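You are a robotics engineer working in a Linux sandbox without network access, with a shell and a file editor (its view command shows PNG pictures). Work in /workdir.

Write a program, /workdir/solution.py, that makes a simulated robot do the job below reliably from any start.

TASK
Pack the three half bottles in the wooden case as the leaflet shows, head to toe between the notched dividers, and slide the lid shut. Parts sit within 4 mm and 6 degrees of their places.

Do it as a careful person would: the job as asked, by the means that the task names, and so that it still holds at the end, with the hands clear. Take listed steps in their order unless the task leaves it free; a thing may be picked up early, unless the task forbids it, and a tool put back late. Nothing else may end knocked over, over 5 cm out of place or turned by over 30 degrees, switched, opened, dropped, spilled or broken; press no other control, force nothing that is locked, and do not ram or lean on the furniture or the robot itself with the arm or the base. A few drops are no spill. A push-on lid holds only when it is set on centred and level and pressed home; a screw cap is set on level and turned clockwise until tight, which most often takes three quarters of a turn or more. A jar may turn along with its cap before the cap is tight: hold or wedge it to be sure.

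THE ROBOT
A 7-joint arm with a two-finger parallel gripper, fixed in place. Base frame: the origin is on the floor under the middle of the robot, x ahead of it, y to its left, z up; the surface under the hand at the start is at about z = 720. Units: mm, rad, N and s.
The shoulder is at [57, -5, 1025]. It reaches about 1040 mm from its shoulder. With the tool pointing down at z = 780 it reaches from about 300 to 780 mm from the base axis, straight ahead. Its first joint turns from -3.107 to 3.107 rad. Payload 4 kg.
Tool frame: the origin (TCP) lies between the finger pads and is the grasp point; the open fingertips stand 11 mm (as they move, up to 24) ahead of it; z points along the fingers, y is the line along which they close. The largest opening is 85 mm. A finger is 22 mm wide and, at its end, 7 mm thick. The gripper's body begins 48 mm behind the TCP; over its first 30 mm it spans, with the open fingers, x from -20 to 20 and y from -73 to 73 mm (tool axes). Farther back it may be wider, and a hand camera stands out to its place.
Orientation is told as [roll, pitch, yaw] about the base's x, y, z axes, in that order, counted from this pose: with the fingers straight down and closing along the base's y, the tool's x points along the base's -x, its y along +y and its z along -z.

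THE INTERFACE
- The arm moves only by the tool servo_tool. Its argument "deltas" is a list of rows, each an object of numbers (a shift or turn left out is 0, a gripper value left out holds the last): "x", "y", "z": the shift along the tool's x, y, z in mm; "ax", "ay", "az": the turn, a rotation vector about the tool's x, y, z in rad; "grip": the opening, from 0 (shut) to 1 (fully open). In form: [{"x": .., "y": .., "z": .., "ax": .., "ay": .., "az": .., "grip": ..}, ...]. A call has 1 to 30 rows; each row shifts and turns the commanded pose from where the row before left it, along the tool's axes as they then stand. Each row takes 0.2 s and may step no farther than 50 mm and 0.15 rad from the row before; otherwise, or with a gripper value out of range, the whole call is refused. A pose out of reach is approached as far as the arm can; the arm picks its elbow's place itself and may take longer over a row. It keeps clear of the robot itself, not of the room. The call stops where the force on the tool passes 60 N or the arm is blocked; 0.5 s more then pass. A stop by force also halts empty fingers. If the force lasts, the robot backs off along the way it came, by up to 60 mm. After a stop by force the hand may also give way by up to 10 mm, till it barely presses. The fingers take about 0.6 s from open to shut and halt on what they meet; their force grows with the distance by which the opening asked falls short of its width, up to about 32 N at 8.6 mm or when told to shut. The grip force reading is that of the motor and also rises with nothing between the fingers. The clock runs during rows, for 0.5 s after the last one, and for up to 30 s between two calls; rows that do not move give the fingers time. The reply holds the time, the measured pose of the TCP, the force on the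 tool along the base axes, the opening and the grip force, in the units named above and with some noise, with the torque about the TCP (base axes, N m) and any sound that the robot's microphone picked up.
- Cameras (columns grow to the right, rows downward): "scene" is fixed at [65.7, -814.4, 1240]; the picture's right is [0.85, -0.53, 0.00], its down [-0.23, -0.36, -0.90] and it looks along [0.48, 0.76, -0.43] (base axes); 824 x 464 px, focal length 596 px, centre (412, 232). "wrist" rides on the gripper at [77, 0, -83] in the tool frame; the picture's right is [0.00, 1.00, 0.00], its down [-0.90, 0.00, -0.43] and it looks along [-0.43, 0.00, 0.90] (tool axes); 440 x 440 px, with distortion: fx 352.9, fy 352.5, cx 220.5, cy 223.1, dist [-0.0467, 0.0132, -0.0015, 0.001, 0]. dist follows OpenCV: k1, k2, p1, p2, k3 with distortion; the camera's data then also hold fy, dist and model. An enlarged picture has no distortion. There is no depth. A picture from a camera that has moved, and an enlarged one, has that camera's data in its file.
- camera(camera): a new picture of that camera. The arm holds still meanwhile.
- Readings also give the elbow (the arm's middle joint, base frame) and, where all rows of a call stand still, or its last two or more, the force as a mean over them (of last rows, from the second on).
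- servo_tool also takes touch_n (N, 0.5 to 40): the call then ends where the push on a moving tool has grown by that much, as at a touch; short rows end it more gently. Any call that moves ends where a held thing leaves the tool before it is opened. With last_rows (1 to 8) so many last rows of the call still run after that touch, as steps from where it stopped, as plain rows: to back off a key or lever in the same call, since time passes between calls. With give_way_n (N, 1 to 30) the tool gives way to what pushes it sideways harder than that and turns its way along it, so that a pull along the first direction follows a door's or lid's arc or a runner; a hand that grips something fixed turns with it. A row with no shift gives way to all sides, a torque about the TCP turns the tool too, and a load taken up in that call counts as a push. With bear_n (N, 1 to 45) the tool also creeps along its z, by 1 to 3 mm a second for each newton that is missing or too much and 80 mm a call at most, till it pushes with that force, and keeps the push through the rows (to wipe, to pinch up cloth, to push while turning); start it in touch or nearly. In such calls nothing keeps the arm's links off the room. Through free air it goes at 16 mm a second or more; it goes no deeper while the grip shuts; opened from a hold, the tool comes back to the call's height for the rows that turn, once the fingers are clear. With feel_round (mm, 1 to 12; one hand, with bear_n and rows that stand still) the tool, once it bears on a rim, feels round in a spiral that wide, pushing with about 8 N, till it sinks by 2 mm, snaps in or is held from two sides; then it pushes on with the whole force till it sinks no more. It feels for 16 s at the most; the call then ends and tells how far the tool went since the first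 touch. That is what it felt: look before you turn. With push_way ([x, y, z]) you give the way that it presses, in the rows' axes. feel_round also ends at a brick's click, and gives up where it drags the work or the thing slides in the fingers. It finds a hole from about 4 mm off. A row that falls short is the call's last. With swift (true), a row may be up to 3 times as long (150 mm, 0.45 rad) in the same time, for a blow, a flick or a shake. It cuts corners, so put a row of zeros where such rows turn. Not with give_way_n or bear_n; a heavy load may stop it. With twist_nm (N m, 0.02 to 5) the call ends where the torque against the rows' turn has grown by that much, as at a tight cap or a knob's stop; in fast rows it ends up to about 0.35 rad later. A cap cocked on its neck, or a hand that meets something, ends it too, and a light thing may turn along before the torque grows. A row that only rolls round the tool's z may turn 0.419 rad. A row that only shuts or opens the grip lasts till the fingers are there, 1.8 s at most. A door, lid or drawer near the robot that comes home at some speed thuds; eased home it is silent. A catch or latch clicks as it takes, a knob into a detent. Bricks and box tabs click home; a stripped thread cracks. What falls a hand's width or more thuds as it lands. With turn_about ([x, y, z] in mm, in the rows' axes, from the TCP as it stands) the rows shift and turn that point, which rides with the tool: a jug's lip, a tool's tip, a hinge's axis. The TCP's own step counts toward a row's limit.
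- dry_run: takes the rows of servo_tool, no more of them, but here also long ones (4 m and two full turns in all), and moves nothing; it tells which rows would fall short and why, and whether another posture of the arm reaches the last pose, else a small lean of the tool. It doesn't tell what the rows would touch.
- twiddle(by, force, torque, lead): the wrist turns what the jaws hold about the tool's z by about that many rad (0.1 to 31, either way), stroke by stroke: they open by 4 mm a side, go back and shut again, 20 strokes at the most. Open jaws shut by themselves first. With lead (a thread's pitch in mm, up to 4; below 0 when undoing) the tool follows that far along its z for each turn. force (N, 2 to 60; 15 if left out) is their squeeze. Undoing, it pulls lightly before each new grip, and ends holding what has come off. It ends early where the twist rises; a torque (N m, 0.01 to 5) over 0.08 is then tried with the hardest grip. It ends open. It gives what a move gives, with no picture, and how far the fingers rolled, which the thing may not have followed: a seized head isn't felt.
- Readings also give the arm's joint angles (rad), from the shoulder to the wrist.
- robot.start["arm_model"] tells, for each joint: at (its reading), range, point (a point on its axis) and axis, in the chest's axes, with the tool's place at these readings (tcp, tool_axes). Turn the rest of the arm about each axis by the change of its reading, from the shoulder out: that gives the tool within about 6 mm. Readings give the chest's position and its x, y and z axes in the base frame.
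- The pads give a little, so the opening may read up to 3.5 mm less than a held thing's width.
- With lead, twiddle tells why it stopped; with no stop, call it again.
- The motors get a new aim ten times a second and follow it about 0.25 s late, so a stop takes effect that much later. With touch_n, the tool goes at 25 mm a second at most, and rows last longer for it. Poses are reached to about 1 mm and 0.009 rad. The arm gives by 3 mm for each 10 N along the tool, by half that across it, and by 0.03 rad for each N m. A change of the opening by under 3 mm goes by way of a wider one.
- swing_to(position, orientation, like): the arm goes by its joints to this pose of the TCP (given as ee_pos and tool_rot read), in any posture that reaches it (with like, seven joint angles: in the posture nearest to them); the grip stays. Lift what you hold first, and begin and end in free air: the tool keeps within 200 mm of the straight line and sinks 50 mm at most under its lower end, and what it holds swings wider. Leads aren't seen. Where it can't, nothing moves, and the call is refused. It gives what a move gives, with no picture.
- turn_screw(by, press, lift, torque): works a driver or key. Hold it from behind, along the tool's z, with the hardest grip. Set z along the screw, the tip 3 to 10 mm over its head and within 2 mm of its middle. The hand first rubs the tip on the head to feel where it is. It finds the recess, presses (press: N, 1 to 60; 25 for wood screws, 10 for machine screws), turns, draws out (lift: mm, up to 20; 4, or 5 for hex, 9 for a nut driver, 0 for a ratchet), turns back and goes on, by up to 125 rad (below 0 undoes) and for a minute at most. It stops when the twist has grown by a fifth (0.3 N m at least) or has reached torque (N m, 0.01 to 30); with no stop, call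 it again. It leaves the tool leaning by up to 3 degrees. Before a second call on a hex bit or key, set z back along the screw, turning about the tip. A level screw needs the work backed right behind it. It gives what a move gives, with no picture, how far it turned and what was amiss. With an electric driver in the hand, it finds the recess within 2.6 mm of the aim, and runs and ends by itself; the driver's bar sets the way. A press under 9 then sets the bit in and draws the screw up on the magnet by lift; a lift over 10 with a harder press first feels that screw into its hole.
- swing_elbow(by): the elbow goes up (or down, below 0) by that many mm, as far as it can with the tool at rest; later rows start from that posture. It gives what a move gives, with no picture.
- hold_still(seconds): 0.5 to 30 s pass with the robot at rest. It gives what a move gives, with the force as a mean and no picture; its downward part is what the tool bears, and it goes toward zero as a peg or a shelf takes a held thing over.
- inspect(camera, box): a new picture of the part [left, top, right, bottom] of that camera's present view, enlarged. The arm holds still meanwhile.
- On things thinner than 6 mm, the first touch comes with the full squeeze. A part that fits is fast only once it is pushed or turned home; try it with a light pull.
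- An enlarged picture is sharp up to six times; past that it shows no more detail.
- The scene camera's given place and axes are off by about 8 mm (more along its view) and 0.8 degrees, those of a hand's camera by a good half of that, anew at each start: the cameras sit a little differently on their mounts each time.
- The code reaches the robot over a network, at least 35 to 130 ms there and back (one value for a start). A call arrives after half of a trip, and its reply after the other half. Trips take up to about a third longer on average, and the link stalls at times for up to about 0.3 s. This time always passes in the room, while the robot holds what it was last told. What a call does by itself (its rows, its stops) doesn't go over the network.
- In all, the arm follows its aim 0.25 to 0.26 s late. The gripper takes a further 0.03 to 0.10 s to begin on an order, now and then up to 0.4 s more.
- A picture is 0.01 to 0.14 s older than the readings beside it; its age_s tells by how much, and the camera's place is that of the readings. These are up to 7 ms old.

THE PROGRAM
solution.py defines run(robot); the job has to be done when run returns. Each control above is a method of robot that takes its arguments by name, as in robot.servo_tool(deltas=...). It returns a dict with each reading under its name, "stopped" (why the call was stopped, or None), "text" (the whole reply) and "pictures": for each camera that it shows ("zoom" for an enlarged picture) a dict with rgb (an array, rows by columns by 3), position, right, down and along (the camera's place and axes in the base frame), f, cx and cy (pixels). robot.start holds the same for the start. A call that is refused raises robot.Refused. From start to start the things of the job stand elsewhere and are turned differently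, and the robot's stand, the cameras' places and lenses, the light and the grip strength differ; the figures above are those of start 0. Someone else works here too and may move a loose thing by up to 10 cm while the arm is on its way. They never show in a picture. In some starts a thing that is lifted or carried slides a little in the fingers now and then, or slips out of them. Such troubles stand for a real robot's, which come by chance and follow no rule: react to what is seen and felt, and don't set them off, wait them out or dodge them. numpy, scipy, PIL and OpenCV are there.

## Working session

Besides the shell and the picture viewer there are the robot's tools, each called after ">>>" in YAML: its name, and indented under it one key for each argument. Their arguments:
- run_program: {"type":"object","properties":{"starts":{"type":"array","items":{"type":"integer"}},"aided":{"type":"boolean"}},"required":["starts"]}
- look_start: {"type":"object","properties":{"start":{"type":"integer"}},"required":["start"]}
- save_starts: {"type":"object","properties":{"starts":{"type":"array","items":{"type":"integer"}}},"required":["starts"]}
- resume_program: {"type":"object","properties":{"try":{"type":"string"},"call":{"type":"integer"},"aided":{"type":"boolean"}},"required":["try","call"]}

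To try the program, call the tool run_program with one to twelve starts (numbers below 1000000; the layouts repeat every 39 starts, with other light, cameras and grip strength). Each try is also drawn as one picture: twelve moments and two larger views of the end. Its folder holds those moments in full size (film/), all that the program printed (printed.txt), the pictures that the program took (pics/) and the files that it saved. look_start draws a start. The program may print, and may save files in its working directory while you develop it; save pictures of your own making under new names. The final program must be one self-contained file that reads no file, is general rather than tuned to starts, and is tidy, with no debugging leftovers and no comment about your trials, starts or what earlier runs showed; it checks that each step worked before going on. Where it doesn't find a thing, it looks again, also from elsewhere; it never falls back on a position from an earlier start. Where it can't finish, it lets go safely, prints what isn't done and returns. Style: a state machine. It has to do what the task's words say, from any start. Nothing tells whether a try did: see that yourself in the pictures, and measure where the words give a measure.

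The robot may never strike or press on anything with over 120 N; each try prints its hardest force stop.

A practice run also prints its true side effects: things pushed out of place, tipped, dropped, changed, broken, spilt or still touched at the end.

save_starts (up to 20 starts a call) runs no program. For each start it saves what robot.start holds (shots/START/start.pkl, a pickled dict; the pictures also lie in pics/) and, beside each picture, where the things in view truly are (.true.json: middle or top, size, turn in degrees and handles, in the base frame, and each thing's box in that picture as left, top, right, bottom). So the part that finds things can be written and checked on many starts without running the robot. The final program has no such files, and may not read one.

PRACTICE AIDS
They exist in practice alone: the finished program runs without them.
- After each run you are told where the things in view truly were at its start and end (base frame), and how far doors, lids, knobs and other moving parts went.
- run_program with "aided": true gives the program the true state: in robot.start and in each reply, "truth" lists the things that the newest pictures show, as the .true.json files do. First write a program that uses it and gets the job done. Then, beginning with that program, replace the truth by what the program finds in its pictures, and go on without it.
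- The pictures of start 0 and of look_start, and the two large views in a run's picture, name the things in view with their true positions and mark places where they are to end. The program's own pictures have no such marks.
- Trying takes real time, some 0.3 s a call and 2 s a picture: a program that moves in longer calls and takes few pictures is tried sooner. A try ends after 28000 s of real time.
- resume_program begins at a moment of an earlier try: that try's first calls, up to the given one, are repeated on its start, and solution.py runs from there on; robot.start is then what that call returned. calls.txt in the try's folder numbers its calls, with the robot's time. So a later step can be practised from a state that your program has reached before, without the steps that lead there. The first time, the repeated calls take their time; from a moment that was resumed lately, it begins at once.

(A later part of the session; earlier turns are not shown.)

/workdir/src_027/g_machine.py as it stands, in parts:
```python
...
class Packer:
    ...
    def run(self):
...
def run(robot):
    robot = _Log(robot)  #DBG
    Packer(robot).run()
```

```bash
cd /workdir; cat src/d_parts.py src/e_scene.py
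```

```text
# ---------------------------------------------------------------- the parts, and how to hold them

class Grasp:
    """The tool's pose in a part's frame as it holds the part, and as it comes to grip it if that differs."""

    def __init__(self, tool, width, gap, cost, approach=None):
        self.tool, self.approach = tool, tool if approach is None else approach
        self.width, self.opening, self.release, self.cost = width, width + gap, width + 5, cost


class Part:
    """A thing to pack, with its seat in the case's frame.

    Its pose is where it was last seen and its home where it first lay, on its stand; both may be None.
    """

    view = (300.0, 0.4)
    least_share = 0.7
    droop = 30.0  # how far it may hang down after a slide in the fingers
    core, core_radius = np.outer(np.linspace(-100, 100, 21), X), 0.0  # nothing else can come nearer to these points

    def __init__(self, name, shape, seat, stand=None):
        self.name, self.shape, self.seat, self.stand = name, shape, seat, stand
        self.fallen_shapes = [shape]
        self.pose = self.home = None
        self.packed = False
        self.moves = self.setbacks = 0
        self.misses = []  # the tool's poses at which it could not be gripped

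    def has_colour(self, vision, shots, place):
        """Whether what has this part's shape at a pose has its colour too."""
        return True

    def straightened(self, place):
        """Of the poses that look alike, the one that the part is described by."""
        return place

    def lowest(self, place):
        """The height of its lowest point at a pose."""
        return carried(place, [corner for box in self.shape.solids for corner in itertools.product(*zip(*box))])[:, 2].min()


class Divider(Part):
    rest_height = TABLE_Z + 25.0
    weight = 0.5
    view = (300.0, 0.0)
    THICK = 2 * DIVIDER_HALF_THICK
    END_LAND = DIVIDER_HALF_LENGTH - 12.0

    def __init__(self, wood, lower):
        height = CASE_FLOOR + DIVIDER_HALF_HEIGHT * (1 if lower else 3)
        stand = Solid([((-50, -20, -25), (50, 20, -19)), ((-50, -20, -25), (-34, 20, -10)), ((34, -20, -25), (50, 20, -10))])
        super().__init__(f"{'lower' if lower else 'upper'} {wood} divider", DividerShape(wood, lower),
                         pose((-SLOT_X if wood == "dark" else SLOT_X, 0, height), math.pi / 2 * Z), stand)
        upside_down = DividerShape(wood, not lower)
        upside_down.posture = turned(X, math.pi)
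        self.fallen_shapes = [*(FallenDividerShape(self.shape, k * math.pi / 4) for k in (2, 1, 3)), self.shape, upside_down]
        self.wood, self.lower = wood, lower
        self.nudge = np.zeros(3)  # how the slots pushed it aside when it did not go in
        self.lands = [s * x for x in (self.shape.land, self.END_LAND) for s in (-1, 1)]
        wide = [middle for middle, radius in self.shape.notches if radius == BODY_NOTCH]
        self.core = np.array([(x, 0, (-15 if lower else 15) * any(abs(x - middle) < BODY_NOTCH for middle in wide))
                              for x in self.core[:, 0]])

    def has_colour(self, vision, shots, place):
        colour = vision.colour(shots, place, [(x + dx, 0, z) for x in self.lands for dx in (-6, 0, 6) for z in (8, 17)])
        return colour is not None and (colour[1] < 0.76 * colour[0]) == (self.wood == "dark")

    def pinch(self, spin, along, depth, pitch, twist=0.0, flip=0.0):
        """By the faces, from the top edge unless flipped. With a twist, the fingers tip a lying divider up as they shut."""
        tips = (along, 0, DIVIDER_HALF_HEIGHT - depth - 8 * abs(math.sin(pitch)) * bool(twist) - 10 * abs(twist))
        tool = turned(X, flip) @ turned(Z, spin) @ backed(tool_pose(tips, math.pi, -pitch * Y), tip_reach(self.THICK))
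        hinge = turned(X, flip) @ pose(-DIVIDER_HALF_HEIGHT * Z)
        return Grasp(tool, self.THICK, max(16, 8 + 4 * DIVIDER_HALF_HEIGHT * abs(math.sin(twist))),
                     abs(pitch) + 2 * abs(twist) + abs(along) / 150, hinge @ turned(X, twist) @ inverse(hinge) @ tool)

    def slotting_grasps(self):
        """Beside the middle notch, pitched so that the camera sees the divider's end."""
        along = self.shape.land if self.lower else 42.0
        return [self.pinch(spin, along, 13, pitch) for spin in (0, math.pi) for pitch in (0.25, 0.35)]

    def pinches(self, place, flip=0.0):
        """All grasps by the faces that suit the way the divider stands or lies."""
        tipped = wrapped(math.atan2(place[2, 1], place[2, 2]) + flip)
        twists = [-math.copysign(twist, tipped) for twist in (0, 0.3, 0.5, 0.7) if twist < abs(tipped) + 0.1]
        return [self.pinch(spin, along, 15, pitch, twist, flip) for spin, along, pitch, twist in
                itertools.product((0, math.pi), self.lands, np.arange(-2, 3) * 0.3, twists) if abs(pitch) + abs(twist) < 1.05]

    def spans(self, place):
        """The grasps by the edges of a lying or leaning divider: on its lands, or with a finger in a wide notch.

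        With a twist the hand stands more upright than square to the divider, and holds it by two corners.
        """
        back = -DIVIDER_HALF_HEIGHT if self.lower else DIVIDER_HALF_HEIGHT
        strips = [(x, 2 * DIVIDER_HALF_HEIGHT, 0.55, abs(x) / 150) for x in self.lands]
        strips += [(x, 9.5, 1.1, 1.5) for x, radius in self.shape.notches if radius == BODY_NOTCH]
        face_up = turned(X, -math.copysign(math.pi / 2, place[2, 1]))
        slope = math.atan2(*(place @ face_up)[2, 1:3])
        grasps = []
        for (along, width, most, cost), heading, pitch, depth in itertools.product(strips, (0, math.pi), (0, -0.3, 0.3), (8, 2.5)):
            for twist in {np.clip(round(-slope * share, 1), -most, most) for share in (0, 0.5, 1, 1.3)}:
                tips = (11 * abs(math.sin(pitch)) - depth - (width - 8) / 2 * abs(math.sin(twist))) * Z
                tool = (pose((along, 0, back - math.copysign(width / 2, back))) @ face_up @ turned(X, twist)
                        @ tool_pose(tips, heading, pitch * Y))
                grasps += [Grasp(backed(tool, tip_reach(width)), width, gap, cost + 2 * abs(pitch) + 2 * abs(twist) - depth / 10
                                 - gap / 8) for gap in (12, 7)]
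        return grasps

    def face(self, height):
        """Points of its wood along a line at a height."""
        top = DIVIDER_HALF_HEIGHT if self.lower else -DIVIDER_HALF_HEIGHT
        return [(x, 0, height) for x in range(-124, 125, 4)
                if all(math.hypot(x - middle, height - top) > radius for middle, radius in self.shape.notches)]


class Bottle(Part):
    """Its pose leaves out its roll, which is the turn of its label from the top."""

    rest_height = TABLE_Z + 43.0
    weight = 6.5
    least_share = 0.55
    core, core_radius = np.outer(np.linspace(-95, 15, 12), X), BOTTLE_RADIUS - 6
    BALANCE, GRIP_DEPTH, WALL_LEAN = -20.0, 10.0, 0.38
    ANGLE_STEP = 0.02

    def __init__(self, wine, side):
        stand = Solid([((-96, -43, -43), (96, 43, -37)), ((-92, -43, -43), (-78, 43, -10)), ((78, -43, -43), (92, 43, -10))])
        super().__init__(f"{wine} bottle", BottleShape(),
                         pose((0, side * NOTCH_PITCH, 43.5), (0 if side else math.pi) * Z), stand)
        self.wine, self.side = wine, side
        self.roll, self.label = 0.0, None

    def has_colour(self, vision, shots, place):
        """Red and white wine are told by their capsules; rose has a silver one over a pink body."""
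        capsule, body = (vision.colour(shots, place, np.vstack([arc(x * X, radius, Z, Y, np.linspace(-0.7, 0.7, 5), X)[:, :3]
                                                                for x in stations]))
                         for stations, radius in ((range(72, 115, 6), NECK_RADIUS), (range(-110, -77, 4), BOTTLE_RADIUS)))
        if capsule is None:
            return False
        red, green, blue = capsule
        if green < 0.55 * red:
            return self.wine == "red"
        if blue < 0.75 * green:
            return self.wine == "white"
        return self.wine == "rose" and blue > 1.05 * green and (body is None or body[1] / body[0] < 0.85 * green / red)

    def straightened(self, place):
        return pose(place[:3, 3], yaw_of(place) * Z) @ turned(Y, -math.asin(place[2, 0]))

    def unrolled_print(self, vision, shot):
        """The print on the bottle's upper side, unrolled: rows go round the bottle."""
        x, angle = np.meshgrid(np.arange(-65, 4, 0.7), np.arange(-52, 53) * self.ANGLE_STEP)
        surface = np.dstack([x, -BOTTLE_RADIUS * np.sin(angle), BOTTLE_RADIUS * np.cos(angle)])
        grey = sample(shot.rgb, vision.pixels(shot, carried(self.pose, surface)))[..., 1]
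        grey /= np.percentile(grey, 80, axis=1, keepdims=True) + 20
        return ndimage.gaussian_filter(grey, 1.0) - ndimage.gaussian_filter(grey, (12, 1.0))

    def read_roll(self, vision, shots):
        """Measure the roll against the label as it first lay, on top; a label out of sight is underneath."""
        prints = [self.unrolled_print(vision, shot) for shot in shots]
        if self.label is None:
            self.label = prints[0]
        rows, matches = len(self.label), []
        for seen, shift in itertools.product(prints, range(-65, 66)):
            now, then = seen[max(0, shift):rows + min(0, shift)], self.label[max(0, -shift):rows + min(0, -shift), 4:-4]
            matches.append((cv2.matchTemplate(now, then, cv2.TM_CCOEFF_NORMED).max() * math.sqrt(len(now) / rows), shift))
        likeness, shift = max(matches)
        _p('    roll', self.name, 'was %.2f' % self.roll, 'seen %.2f (%.2f)' % (shift * self.ANGLE_STEP, likeness))  #DBG
        if likeness > 0.3:
            self.roll = shift * self.ANGLE_STEP
        elif abs(self.roll) < 1.0:
            self.roll = math.pi

    def grasp(self, style, lean):
        """About the bottle's point of balance; a style is a heading, a pitch and an offset along the bottle."""
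        heading, pitch, offset = style
        tool = pose((self.BALANCE + offset, 0, 0), lean * X) @ tool_pose((0, 0, 0), heading, pitch * Y)
        return Grasp(backed(tool, tip_reach(2 * BOTTLE_RADIUS) - self.GRIP_DEPTH), 2 * BOTTLE_RADIUS, 9,
                     1.5 * abs(pitch) + abs(offset) / 25 + 0.2 * abs(lean))

    @staticmethod
    def styles():
        return itertools.product((0, math.pi), np.arange(-3, 4) * 0.1, (0, -34, 25))

    @staticmethod
    def neck_grasps():
        for heading, pitch, lean in itertools.product((0, math.pi), (0, -0.25, 0.25, -0.5, 0.5), np.arange(-6, 7) * 0.1):
            tool = pose(95 * X, lean * X) @ tool_pose((0, 0, 0), heading, pitch * Y)
            yield Grasp(backed(tool, tip_reach(2 * NECK_RADIUS) - 5), 2 * NECK_RADIUS, 8, abs(pitch) + 0.2 * abs(lean))


class Lid(Part):
    rest_height = TABLE_Z + 26.0
    weight = 2.0
    droop = 75.0
    view = (370.0, 0.4)
    HOME_DEPTH = 2 * CASE_HALF_X - WALL

    def __init__(self):
        super().__init__("lid", LidShape(), self.in_grooves(self.HOME_DEPTH))

    @staticmethod
    def in_grooves(depth, height=0.0):
        """The lid's pose in the case's frame with its nose so far inside the mouth and so high over the grooves' floor."""
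        return pose((CASE_HALF_X + LID_HALF_X - depth, 0, GROOVE_LOW + height))

    @staticmethod
    def grasps():
        """By the batten, leaning along it; a lean that brings the camera near the batten is the last choice."""
        for heading, lean in itertools.product((-math.pi / 2, math.pi / 2), np.arange(-20, 21) * 0.05):
            tips = (LID_HALF_X - BATTEN_WIDTH / 2, 0, LID_THICK + 1.5 + 11 * abs(math.sin(lean)))
            tool = backed(tool_pose(tips, heading, lean * X), tip_reach(BATTEN_WIDTH))
            yield Grasp(tool, BATTEN_WIDTH, 20, 2 * abs(lean) + 1.5 * (tool[2, 0] < -0.45))


# ---------------------------------------------------------------- what is on the table

class Scene:
    """What is known of the things on the table, and how pictures bring it up to date."""

    def __init__(self):
        self.vision = Vision()
        self.case_shape, self.case = CaseShape(), None
        # The leaflet's order; the middle bottle goes in last, as the hand needs its room for the outer ones.
        self.bottles = [Bottle("rose", 1), Bottle("red", -1), Bottle("white", 0)]
        self.lid = Lid()
        self.parts = [Divider("dark", True), Divider("pale", True), *self.bottles,
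                      Divider("dark", False), Divider("pale", False), self.lid]

    def seat(self, part):
        return self.case @ part.seat

    def others(self, part):
        """The shapes and poses of everything known but a part, or but the case for None."""
        things = [(other.shape, other.pose) for other in self.parts if other is not part and other.pose is not None]
        return things if part is None else [(self.case_shape, self.case), *things]

    def stands(self):
        return [(part.stand, part.home) for part in self.parts if part.stand and part.home is not None]

    def cradles(self):
        return [bottle.home for bottle in self.bottles if bottle.home is not None]

    def free_cradles(self, bottle, shunned):
        """The places on the rack that no other bottle lies in or across, and that are not next to a shunned one."""
        others = [other for other in self.bottles if other is not bottle and other.pose is not None]
        axis = np.outer(np.linspace(-110, 110, 12), X)
        return [cradle for cradle in self.cradles() if apart(cradle, shunned.pose)[0] > (10 if shunned is bottle else 100)
                and all(other.shape.distance(carried(inverse(other.pose) @ cradle, axis)) > 33 for other in others)]

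    def spare_notches(self, bottle):
        """The middle bottle's seat, if it is free for another bottle to be rolled in; as a list."""
        middle = self.bottles[-1]
        free = bottle is not middle and not middle.packed and apart(bottle.pose, self.seat(middle))[0] > 20
        return [self.seat(middle)] * free

    def is_cradled(self, bottle):
        places = [*self.cradles(), self.seat(self.bottles[-1])]
        return any(distance < 20 and angle < 0.06 for distance, angle in (apart(bottle.pose, place) for place in places))

    def is_seated(self, part):
        offset = inverse(self.seat(part)) @ part.pose
        along = abs(offset[0, 0]) if isinstance(part, Divider) else offset[0, 0]
        return norm(offset[:3, 3] * (1, 1, 0.6)) < 2.8 and along > math.cos(0.05) and offset[2, 2] > 0.95

    def lid_depth(self, place):
        """How far the nose of the lid at a pose is in the grooves, or None."""
        offset = inverse(self.case) @ place
        x, y, z = carried(offset, -LID_HALF_X * X)
        engaged = -CASE_HALF_X < x < CASE_HALF_X - 6 and abs(y) < 7 and abs(z - GROOVE_LOW) < 7
        return CASE_HALF_X - x if engaged and norm(turn_of(offset)) < 0.1 else None

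    def fit(self, shots, part, place, freedom, reaches):
        """Fit a part, or the case for None, minding what the other things hide."""
        shape = self.case_shape if part is None else part.fallen_shapes[0] if freedom == FREE else part.shape
        fit = self.vision.fit(shots, shape, place, freedom, reaches,
                              [(other.boxes, where) for other, where in self.others(part)])
        _p('    fit', part.name if part else 'case', _sh(fit.pose), 'share %.2f/%d wk %.2f' % (fit.share, fit.seen, fit.weakest), 'd', _d(place, fit.pose))  #DBG
        return fit

    def set_case(self, place):
        self.case = place
        for part in self.parts:
            if part.packed:
                part.pose = self.seat(part)

    def spot_case(self, shots):
        """Where something like the case stands, as yet with any of its sides as the mouth; or None."""
        fits = [self.fit(shots, None, place, UPRIGHT, (10, 6, 3, 2, 1))
                for place in self.vision.search(shots, self.case_shape, TABLE_Z, 4)]
        return max((fit for fit in fits if fit.seen > 150), key=lambda fit: fit.share, default=None)

    def calibrate(self, shots, place):
        """Learn the camera's mount and the case's pose from pictures all round it; tells whether they agree."""
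        trials = []
        for quarter in range(4):
            vision = Vision()
            trials.append((vision.fit(shots, self.case_shape, place @ turned(Z, quarter * math.pi / 2), UPRIGHT,
                                      (24, 18, 12, 8, 5, 3, 2, 1.5, 1, 1), calibrate=True), vision))
            _p('    calibrated', _sh(trials[-1][0].pose), trials[-1][0].share, vision.mount[:3, 3].round(2), turn_of(vision.mount).round(4))  #DBG
        fit, vision = max(trials, key=lambda trial: trial[0].merit)
        if fit.share > 0.8:
            rim = [(x, s * (CASE_HALF_Y - 3.5), CASE_RIM) for x in range(-120, 121, 20) for s in (-1, 1)]
            self.vision, vision.wood = vision, vision.colour(shots, fit.pose, rim)
            self.set_case(fit.pose)
        return fit.share > 0.8

    def track_case(self, shots, freedom=LEVEL):
        """Measure the case near where it was; tells whether it is there."""
        fit = self.fit(shots, None, self.case, freedom, (8, 4, 2, 1))
        if fit.share > 0.6 and fit.weakest > 0.4:
            self.set_case(fit.pose)
        return fit.share > 0.6 and fit.weakest > 0.4

    def retrace_case(self, shots):
        """Search for the case after it was moved; tells whether it was found."""
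        found = self.spot_case(shots)
        if found is None:
            return False
        trials = [self.fit(shots, None, shifted(found.pose, (self.case - found.pose)[2, 3] * Z)
                           @ turned(Z, quarter * math.pi / 2), LEVEL, (8, 4, 2, 1)) for quarter in range(4)]
        fit = max(trials, key=lambda trial: trial.merit)
        if fit.share > 0.7:
            self.set_case(fit.pose)
        return fit.share > 0.7

    def polished(self, shots, part, fit):
        """The best fit that is reached in small hops, since close parallel edges can hold a fit beside the truth."""
        hops = [pose(s * shift, s * turn) for shift, turn in ((4 * Y, 0 * X), (4 * Z, 0 * X), (0 * X, 0.25 * X)) for s in (-1, 1)]
        for _ in range(4):
            best = max((self.fit(shots, part, fit.pose @ hop, FREE, (3, 2, 1)) for hop in hops), key=lambda fit: fit.merit)
            if best.merit < fit.merit + 0.2:
                break
            fit = best
        return fit

    def is_possible(self, part, place):
        """Whether a part can be at a pose: not inside the table, the case, the lid, a stand or another of its kind."""
        core, lid = carried(place, part.core), self.lid

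        def share_within(distance, things):
            return np.mean(sum(shape.distances(carried(inverse(where), core)) <= distance for shape, where in things) > 0)

        solids = [(self.case_shape, self.case)] + [(lid.shape, lid.pose)] * (isinstance(part, Divider) and lid.pose is not None)
        twins = [(shape, where) for shape, where in self.others(part) if type(shape) is type(part.shape)]
        return (core[:, 2].min() > TABLE_Z + part.core_radius - 2 and share_within(part.core_radius, solids) == 0
                and share_within(0, self.stands()) < 0.4 and share_within(2.5, twins) < 0.4)

    def identify(self, shots, part, places, freedom=LEVEL):
        """The best fit of a part that starts from any of the places; or None."""
        fits = [self.fit(shots, part, place, freedom, (8, 5, 3, 2, 1)) for place in places]
        if freedom != LEVEL:
            fits += [self.fit(shots, part, place, freedom, (3, 2, 1)) for place in places]
        if freedom == FREE:
            fits = [self.polished(shots, part, fit) for fit in sorted(fits, key=lambda fit: -fit.merit)[:4]] + fits
        for fit in sorted(fits, key=lambda fit: -fit.merit):
            fit.pose = part.straightened(fit.pose)
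            if (fit.share >= part.least_share and fit.weakest > 0.3 and fit.seen > 40
                    and self.is_possible(part, fit.pose) and part.has_colour(self.vision, shots, fit.pose)):
                return fit
        return None

    def spot_level(self, shots, part):
        """Search for a part that lies as it does on its stand."""
        return self.identify(shots, part, self.vision.search(shots, part.shape, part.rest_height, 6))

    def spot_fallen(self, shots, part, around=None, spread=math.pi):
        """Search for a part that lies on the table, or around a pose for one that may lie in any way."""
        count = 35 // len(part.fallen_shapes)
        return self.identify(shots, part, [place for shape in part.fallen_shapes for place in self.vision.search(
            shots, shape, TABLE_Z + shape.lowest, count, around, spread)], FREE)

    def spot_near(self, shots, part, around):
        """Search for a part where it was, then in line with a pose nearby, then turned in any way."""
        fits = []
        for attempt in (lambda: self.identify(shots, part, [part.pose], FREE),
                        lambda: self.spot_fallen(shots, part, around, 0.4), lambda: self.spot_fallen(shots, part, around)):
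            fits += filter(None, [attempt()])
            if any(fit.share > part.least_share + 0.1 for fit in fits):
                break
        return max(fits, key=lambda fit: fit.merit, default=None)

    def set_part(self, shots, part, place):
        """Take a measured pose, made exact where the part rests on its stand or in the grooves."""
        level = pose((*place[:2, 3], part.rest_height), yaw_of(place) * Z)
        depth = self.lid_depth(place) if isinstance(part, Lid) else None
        distance, angle = apart(place, level)
        if depth is not None:
            place = self.case @ part.in_grooves(depth)
        elif 0 < distance < 3 and angle < 0.04:
            place = self.fit(shots, part, level, LEVEL, (3, 2, 1)).pose
        part.pose = place
        if isinstance(part, Bottle):
            part.read_roll(self.vision, shots)
```

View /workdir/runs/027_start197/film.png

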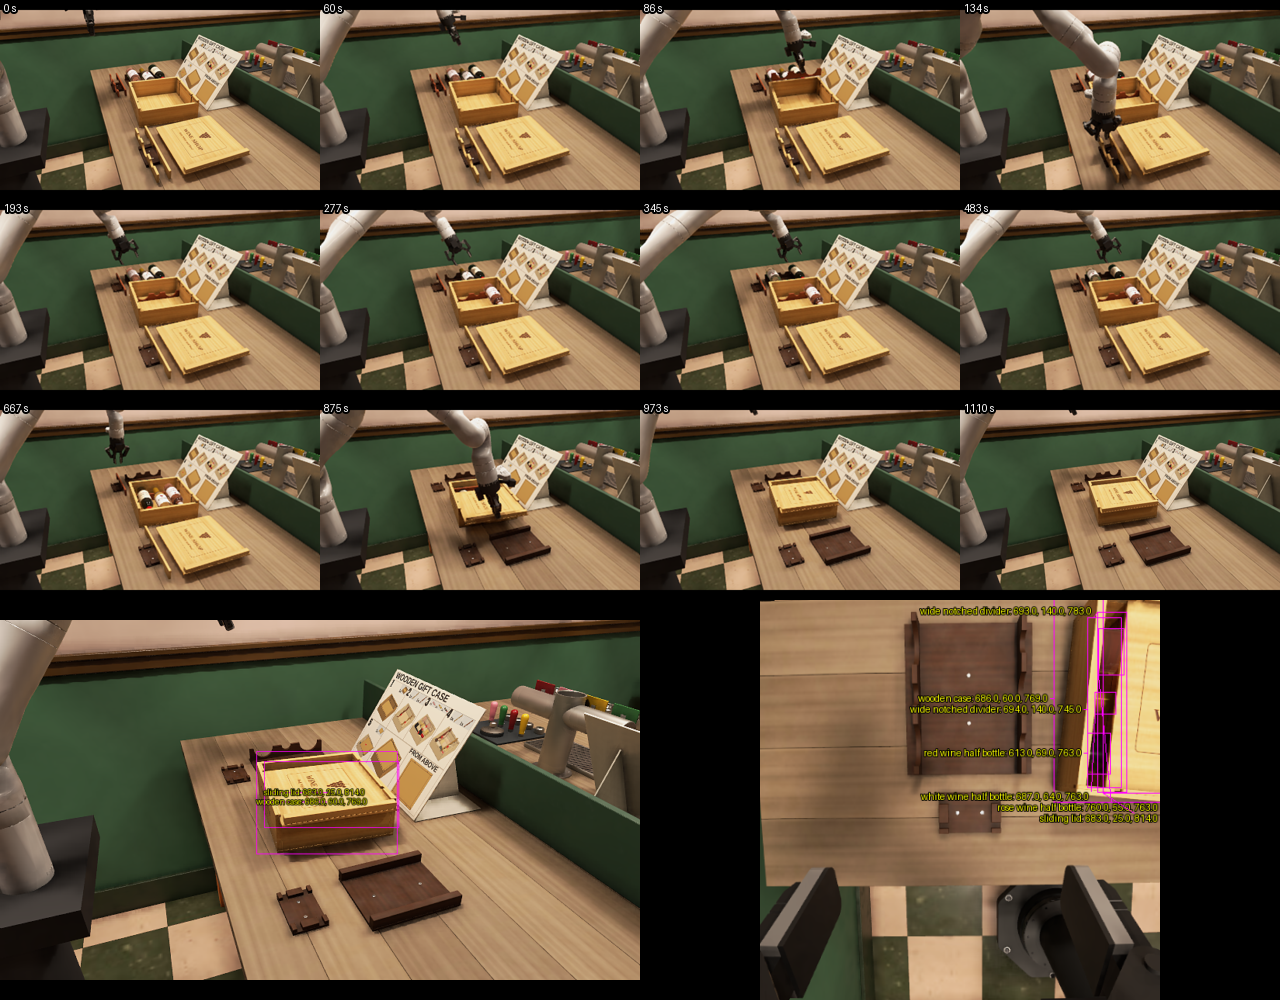

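```bash
cd /workdir; for r in 197 205 224 203 227 222; do echo == $r; grep camera runs/027_start$r/calls.txt | tail -70 | awk '{printf "%s(%d) ", $1, $2}'; echo; ls runs/027_start$r/pics | grep png | tail -75 | tr -d '_wrist.png' | tr '\n' ' '; echo; done 2>&1 | cut -c1-900; cat dev/log.py; cat dev/pv.py
```

```text
== 197
264(595) 272(616) 293(655) 295(657) 297(661) 300(667) 309(686) 313(694) 326(715) 328(717) 338(744) 341(750) 349(769) 353(777) 367(799) 369(801) 379(827) 382(831) 409(891) 411(893) 413(898) 415(902) 417(905) 419(909) 422(917) 431(938) 433(940) 435(944) 437(947) 439(951) 442(957) 444(959) 446(963) 448(966) 450(970) 453(976) 455(978) 457(982) 459(985) 461(988) 464(994) 466(997) 468(1000) 470(1004) 472(1007) 475(1014) 477(1016) 479(1020) 481(1024) 483(1027) 486(1034) 488(1036) 490(1040) 492(1043) 494(1047) 497(1053) 499(1056) 501(1060) 503(1063) 505(1067) 508(1073) 510(1076) 512(1080) 514(1083) 516(1086) 519(1093) 521(1095) 523(1099) 525(1102) 527(1105) 
267 275 298 300 302 305 314 336 338 340 344 353 357 371 373 384 387 395 399 414 416 427 430 458 460 462 464 466 468 471 481 483 485 487 489 492 494 496 498 500 504 506 508 510 512 515 517 519 521 523 526 528 530 532 535 538 540 542 544 546 549 551 553 555 557 560 562 564 567 569 572 574 576 578 580 
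== 205
486(1076) 494(1094) 498(1102) 510(1123) 512(1125) 522(1152) 525(1158) 533(1177) 537(1183) 549(1203) 551(1206) 561(1231) 564(1235) 598(1303) 600(1306) 602(1310) 604(1315) 608(1328) 610(1332) 613(1339) 621(1356) 623(1358) 625(1362) 627(1366) 629(1369) 632(1374) 634(1376) 636(1380) 638(1383) 640(1386) 643(1391) 645(1393) 647(1397) 649(1401) 651(1404) 654(1409) 656(1411) 658(1415) 660(1418) 662(1421) 665(1426) 667(1428) 669(1432) 671(1436) 673(1439) 676(1443) 678(1446) 680(1450) 682(1453) 684(1456) 687(1461) 689(1463) 691(1467) 693(1470) 695(1473) 698(1479) 700(1481) 702(1485) 704(1488) 706(1491) 709(1496) 711(1498) 713(1502) 715(1505) 717(1509) 720(1514) 722(1516) 724(1520) 726(1523) 728(1526) 
498 508 531 533 535 538 546 550 563 565 575 578 587 591 603 605 615 619 654 656 658 660 664 666 669 677 679 681 683 686 689 691 693 695 697 700 702 704 706 708 711 713 715 717 719 722 724 726 728 730 734 736 738 740 742 745 747 749 751 753 756 758 760 762 764 767 769 771 773 775 778 780 783 785 787 
== 224
2(6) 4(10) 6(13) 8(19) 10(24) 12(26) 14(28) 16(32) 18(57) 20(60) 23(66) 32(87) 36(96) 49(121) 51(123) 53(127) 56(133) 64(150) 68(159) 81(186) 83(188) 85(192) 88(199) 98(219) 119(256) 121(258) 123(262) 126(275) 138(300) 141(314) 153(340) 155(351) 158(361) 187(421) 190(429) 201(454) 204(461) 212(481) 234(518) 236(520) 238(524) 241(533) 248(551) 270(587) 272(590) 274(593) 277(599) 285(620) 289(628) 301(650) 303(652) 313(681) 316(687) 326(709) 330(717) 344(741) 346(743) 356(773) 360(783) 436(928) 438(930) 440(934) 444(945) 514(1085) 516(1088) 
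000cee 000 003 005 008 011 013 016 018 021 024 026 030 042 047 063 066 068 072 082 087 102 105 107 111 122 146 148 150 154 167 171 184 187 190 222 225 237 241 249 273 275 277 280 288 311 313 315 318 327 331 344 346 357 360 371 375 389 391 402 406 485 488 490 494 566 568 
== 203
146(332) 148(336) 151(352) 180(416) 183(424) 196(453) 199(461) 211(489) 214(497) 222(515) 244(555) 246(557) 248(561) 251(577) 263(604) 266(620) 276(643) 299(685) 301(687) 303(691) 306(697) 314(716) 318(724) 332(747) 334(750) 344(778) 347(784) 355(803) 359(811) 371(833) 373(835) 383(862) 386(867) 456(984) 458(987) 460(991) 462(996) 464(999) 466(1003) 469(1039) 541(1157) 543(1160) 545(1164) 547(1169) 549(1172) 551(1176) 554(1206) 567(1231) 569(1233) 571(1237) 573(1243) 575(1245) 577(1249) 580(1281) 650(1398) 652(1400) 654(1404) 656(1409) 658(1412) 660(1416) 663(1423) 676(1448) 678(1450) 680(1455) 682(1460) 684(1463) 686(1467) 689(1474) 719(1541) 721(1544) 
156 167 169 171 174 176 178 182 214 217 231 234 247 251 259 283 285 287 290 303 307 317 341 344 346 349 357 362 376 378 389 392 400 405 417 419 430 433 505 507 509 511 513 516 519 593 595 597 599 601 603 607 620 622 624 626 628 630 634 705 707 709 711 713 715 719 732 734 736 738 740 742 745 776 778 
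== 227
12(26) 14(29) 16(33) 18(60) 20(63) 23(69) 31(88) 35(97) 48(121) 50(123) 52(127) 55(133) 63(151) 67(160) 80(186) 82(189) 84(192) 87(200) 95(218) 118(260) 120(262) 122(266) 124(276) 127(290) 157(352) 160(361) 172(387) 175(396) 187(423) 190(431) 202(459) 205(468) 212(485) 233(524) 235(526) 237(530) 240(545) 249(567) 270(605) 272(608) 274(611) 277(618) 285(636) 289(645) 302(666) 304(668) 314(696) 317(702) 325(721) 330(729) 342(750) 344(753) 354(779) 357(783) 433(901) 435(904) 437(908) 439(913) 441(916) 443(920) 446(927) 516(1042) 518(1044) 520(1049) 522(1054) 524(1056) 526(1061) 529(1068) 563(1142) 565(1144) 
003 005 008 011 013 016 018 021 024 026 030 041 046 062 064 067 070 080 085 100 103 105 109 118 144 146 149 151 155 188 191 205 208 221 225 238 241 249 271 273 275 279 288 311 313 315 318 326 331 344 346 357 360 369 374 387 389 399 402 481 483 485 487 489 491 495 567 569 571 573 575 577 580 615 618 
== 222
2(6) 4(9) 6(13) 8(19) 10(24) 12(26) 14(29) 16(34) 18(59) 20(62) 23(68) 31(85) 36(94) 50(118) 52(120) 54(123) 57(129) 65(147) 69(155) 83(182) 85(184) 87(187) 90(195) 98(213) 120(253) 122(255) 124(259) 126(265) 129(277) 160(340) 163(348) 176(375) 179(383) 191(411) 193(416) 195(421) 197(423) 199(428) 203(441) 212(461) 235(502) 237(505) 239(509) 242(522) 252(544) 273(583) 275(585) 277(589) 280(595) 288(613) 292(621) 304(641) 306(643) 316(671) 319(677) 328(695) 332(703) 345(725) 347(727) 357(753) 360(758) 413(848) 415(850) 417(855) 419(860) 421(863) 423(867) 426(874) 459(944) 461(946) 
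000cee 000 003 005 008 011 013 016 018 021 024 026 030 041 047 064 066 069 072 082 087 104 106 108 112 121 146 148 151 153 157 191 195 209 212 226 228 230 232 234 239 248 273 275 277 281 291 314 316 318 321 329 334 346 348 359 362 372 376 390 392 402 406 461 463 465 467 469 471 474 509 511 


# ---- development log
import pickle as _pk, atexit as _ax, os as _os, time as _tm
class _Log:
    def __init__(s, robot):
        s._r = robot; s.start = robot.start; s.Refused = robot.Refused; s.calls = []; s.tag = ''; s.n = 0
        if _RESUME:
            s.first = _pk.load(open('/workdir/runs/%s/first.pkl' % _RESUME[0], 'rb')); s.now = robot.start; s.start = s.first; s.n = _RESUME[1]
        _pk.dump(dict(s.start), open('first.pkl', 'wb'))
        s.f = open('calls.pkl', 'wb')
    def __getattr__(s, n):
        f = getattr(s._r, n)
        def g(**k):
            r = f(**k); s.n += 1
            rec = {a: b for a, b in r.items() if a != 'pictures'}
            rec['pics'] = {c: {a: b for a, b in p.items()} for c, p in r.get('pictures', {}).items()}
            if rec['pics']: _p('      picture, call', s.n)
            _pk.dump((n, s.tag, k, rec, s.n), s.f); s.f.flush()
            return r
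        return g
    def save(s): pass
def _sh(T): return '%s yaw %.2f tilt %s' % (T[:3,3].round(1), math.degrees(yaw_of(T)), np.degrees(T[2,:2]).round(1))
def _d(A, B):
    D = inverse(A) @ B
    return '%s %s' % (D[:3,3].round(1), np.degrees(turn_of(D)).round(1))
_DBG = open('dbg.txt', 'w', buffering=1)
def _p(*a): print(*a, file=_DBG)
def _st(arm, tag=''):
    r = arm.reply
    _p(tag, arm.robot.n, 't', r['time'], arm.pose[:3,3].round(1), r['tool_rot'], 'F', r['wrist_force'], 'T', r['torque'], 'w', r['width'], r['grip_force'], 'q', np.round(r['joint angles'],1), (r['stopped'] or '')[:70])
_T0 = _tm.time()
def _mark(m, state):
    r = m.arm.robot; r.tag = state.name + ' ' + (m.part.name if m.part else '')
    _p('==', state.name, m.part.name if m.part else '', 'call', r.n, 't', m.arm.reply['time'], 'real %.0f cpu %.0f' % (_tm.time() - _T0, _tm.process_time()))
    _os.makedirs('states', exist_ok=True)
    sc = m.scene
    _pk.dump(dict(state=state.name, case=sc.case, mount=sc.vision.mount, part=sc.parts.index(m.part) if m.part else None, hold=m.hold,
                  parts=[{k: v for k, v in p.__dict__.items() if k in ('name', 'pose', 'home', 'packed', 'moves', 'setbacks', 'roll', 'label')} for p in sc.parts]), open('states/%d_%s.pkl' % (r.n, state.name), 'wb'))
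def _resume(m):
    if not _RESUME: return None
    import glob
    d = _pk.load(open(sorted(glob.glob('/workdir/runs/%s/states/%d_*.pkl' % _RESUME[:2]), key=_os.path.getmtime)[0], 'rb'))
    sc = m.scene; sc.case = d['case']; sc.vision.mount = d['mount']
    for p, e in zip(sc.parts, d['parts']): p.__dict__.update(e)
    m.part = sc.parts[d['part']] if d['part'] is not None else None
    m.arm.reply = m.arm.robot.now
    if 'width' not in m.arm.reply: m.arm.send([{}])
    return State[d['state']]
np.set_printoptions(suppress=True, linewidth=200)
def _zoom(m, point, half=110):
    p = m.arm.robot.start['pictures']['scene']; d = np.asarray(point) - p['position']
    u, v = (p['f'] * (d @ p[a]) / (d @ p['along']) + p[c] for a, c in (('right', 'cx'), ('down', 'cy')))
    m.arm.robot.inspect(camera='scene', box=[int(max(0, u - half)), int(max(0, v - half * 0.56)), int(min(824, u + half)), int(min(464, v + half * 0.56))])
exec(open('/workdir/dev/lib.py').read())
S=shots_of(sys.argv[1]);sc=float(sys.argv[2]);ids=[int(a) for a in sys.argv[3:]]
ims=[cv2.resize(bgr(S[i]),(int(440*sc),int(440*sc)),interpolation=cv2.INTER_CUBIC) for i in ids]
for im,i in zip(ims,ids): cv2.putText(im,str(i),(4,16),0,0.6,(0,255,0),2)
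tile(ims,min(len(ims),max(1,int(1800/440/sc))))
```

```bash
cd /workdir; cat dev/lib.py | head -60; cat > dev/pp.py <<'E'
import sys,cv2,numpy as np
sc=float(sys.argv[1]); ims=[]
for a in sys.argv[2:]:
    if '_' in a: run=a; continue
    im=cv2.imread('/workdir/runs/%s/pics/%03d_wrist.png'%(run,int(a)))
    im=cv2.resize(im,None,fx=sc,fy=sc,interpolation=cv2.INTER_CUBIC); cv2.putText(im,run[9:]+':'+a,(4,16),0,0.6,(0,255,0),2); ims.append(im)
n=min(len(ims),max(1,int(1800/440/sc)))
while len(ims)%n: ims.append(ims[0]*0)
cv2.imwrite('/tmp/a.png',np.vstack([np.hstack(ims[i:i+n]) for i in range(0,len(ims),n)]))
E
python3 dev/pp.py 1 027_start197 458 460 471 481 027_start205 654 656 669 677
```

```text
import glob,pickle,sys
for _f in sorted(glob.glob('/workdir/src/*.py')):
    exec(compile(open(_f).read(),_f,'exec'))
def load(f):
    d=pickle.load(open(f,'rb'));s=Shot(d['pic']);s.opening=d.get('width',85.0);return s
def draw(v,shot,shape,place,sc=2,im=None,others=(),reach=1.0):
    if im is None: im=cv2.resize(shot.rgb.astype(np.uint8)[:,:,::-1],None,fx=sc,fy=sc,interpolation=cv2.INTER_CUBIC)
    pts,found,n,w,_=v.match_edges(shot,shape,place,reach,others)
    at=v.pixels(shot,carried(place,pts))
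    for a,f,k in zip(at,found,w):
        ok=k>0 and norm(a-f)<1
        cv2.circle(im,tuple(int(round(t*8)) for t in (a+0.5)*sc-0.5),8,(0,255,0) if ok else (255,0,255),-1,cv2.LINE_AA,3)
    return im
def tile(ims,cols,f='/tmp/a.png'):
    ims=list(ims)+[np.zeros_like(ims[0])]*(-len(ims)%cols)
    cv2.imwrite(f,np.vstack([np.hstack(ims[i:i+cols]) for i in range(0,len(ims),cols)]))
def show(T): return '%s yaw %.2f tilt %s'%(T[:3,3].round(2),math.degrees(yaw_of(T)),np.degrees(T[2,:2]).round(2))
np.set_printoptions(suppress=True,linewidth=170)
def runlog(d):
    start,calls=pickle.load(open(d+'/log.pkl','rb'));out=[];w=start['width'];truth={}
    for n,tag,k,rec in calls:
        w=rec.get('width',w)
        for t in rec.get('truth') or []: truth.setdefault((t['name'],t['tilt']),t)
        for c,p in rec['pics'].items():
            if k.get('camera')=='wrist':
                s=Shot(p);s.opening=w;s.tag=tag;s.pic=p;s.truth=rec.get('truth');out.append(s)
    return start,calls,out,truth
def ortho(v,s,T,ru,rv,res,grid=10):
    a=np.arange(ru[0],ru[1],res);b=np.arange(rv[0],rv[1],res)
    A,B=np.meshgrid(a,b);uv=v.pixels(s,carried(T,np.dstack([A,B,0*A]))).astype(np.float32)
    im=cv2.remap(s.rgb.astype(np.uint8),uv[...,0],uv[...,1],cv2.INTER_CUBIC)[:,:,::-1].copy()
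    for t in np.arange(np.ceil(ru[0]/grid)*grid,ru[1],grid):
        k=int(round((t-ru[0])/res));im[::6,min(k,len(a)-1)]=(255,255,0);cv2.putText(im,'%g'%t,(k+2,12),0,0.35,(0,255,0))
    for t in np.arange(np.ceil(rv[0]/grid)*grid,rv[1],grid):
        k=int(round((t-rv[0])/res));im[min(k,len(b)-1),::6]=(255,255,0);cv2.putText(im,'%g'%t,(2,k-2),0,0.35,(0,255,0))
    return im
def calls_of(d):
    out=[]
    with open(sorted(glob.glob('/workdir/runs/%s*'%d))[0]+'/calls.pkl','rb') as f:
        while True:
            try: out.append(pickle.load(f))
            except EOFError: return out
def shots_of(d):
    out={};w=85.0
    for n,tag,k,rec,i in calls_of(d):
        w=rec.get('width',w)
        for c,p in rec['pics'].items():
            s=Shot(p);s.opening=w;s.tag=tag;s.truth=rec.get('truth');out[i]=s
    return out
def state_of(d,i):
    return pickle.load(open(sorted(glob.glob('/workdir/runs/%s*'%d))[0]+'/states/%d.pkl'%i,'rb'))
def bgr(s,sc=1.0): return cv2.resize(s.rgb.astype(np.uint8)[:,:,::-1],None,fx=sc,fy=sc,interpolation=cv2.INTER_CUBIC)

_p=_st=_mark=lambda *a: None
_sh=_d=lambda *a: ''
def states_of(run):
    fs=glob.glob(sorted(glob.glob('/workdir/runs/%s*'%run))[0]+'/states/*')
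    import os
    return sorted((int(f.split('/')[-1].split('_')[0]),os.path.getmtime(f),f) for f in fs)
def scene_at(run,i):
```

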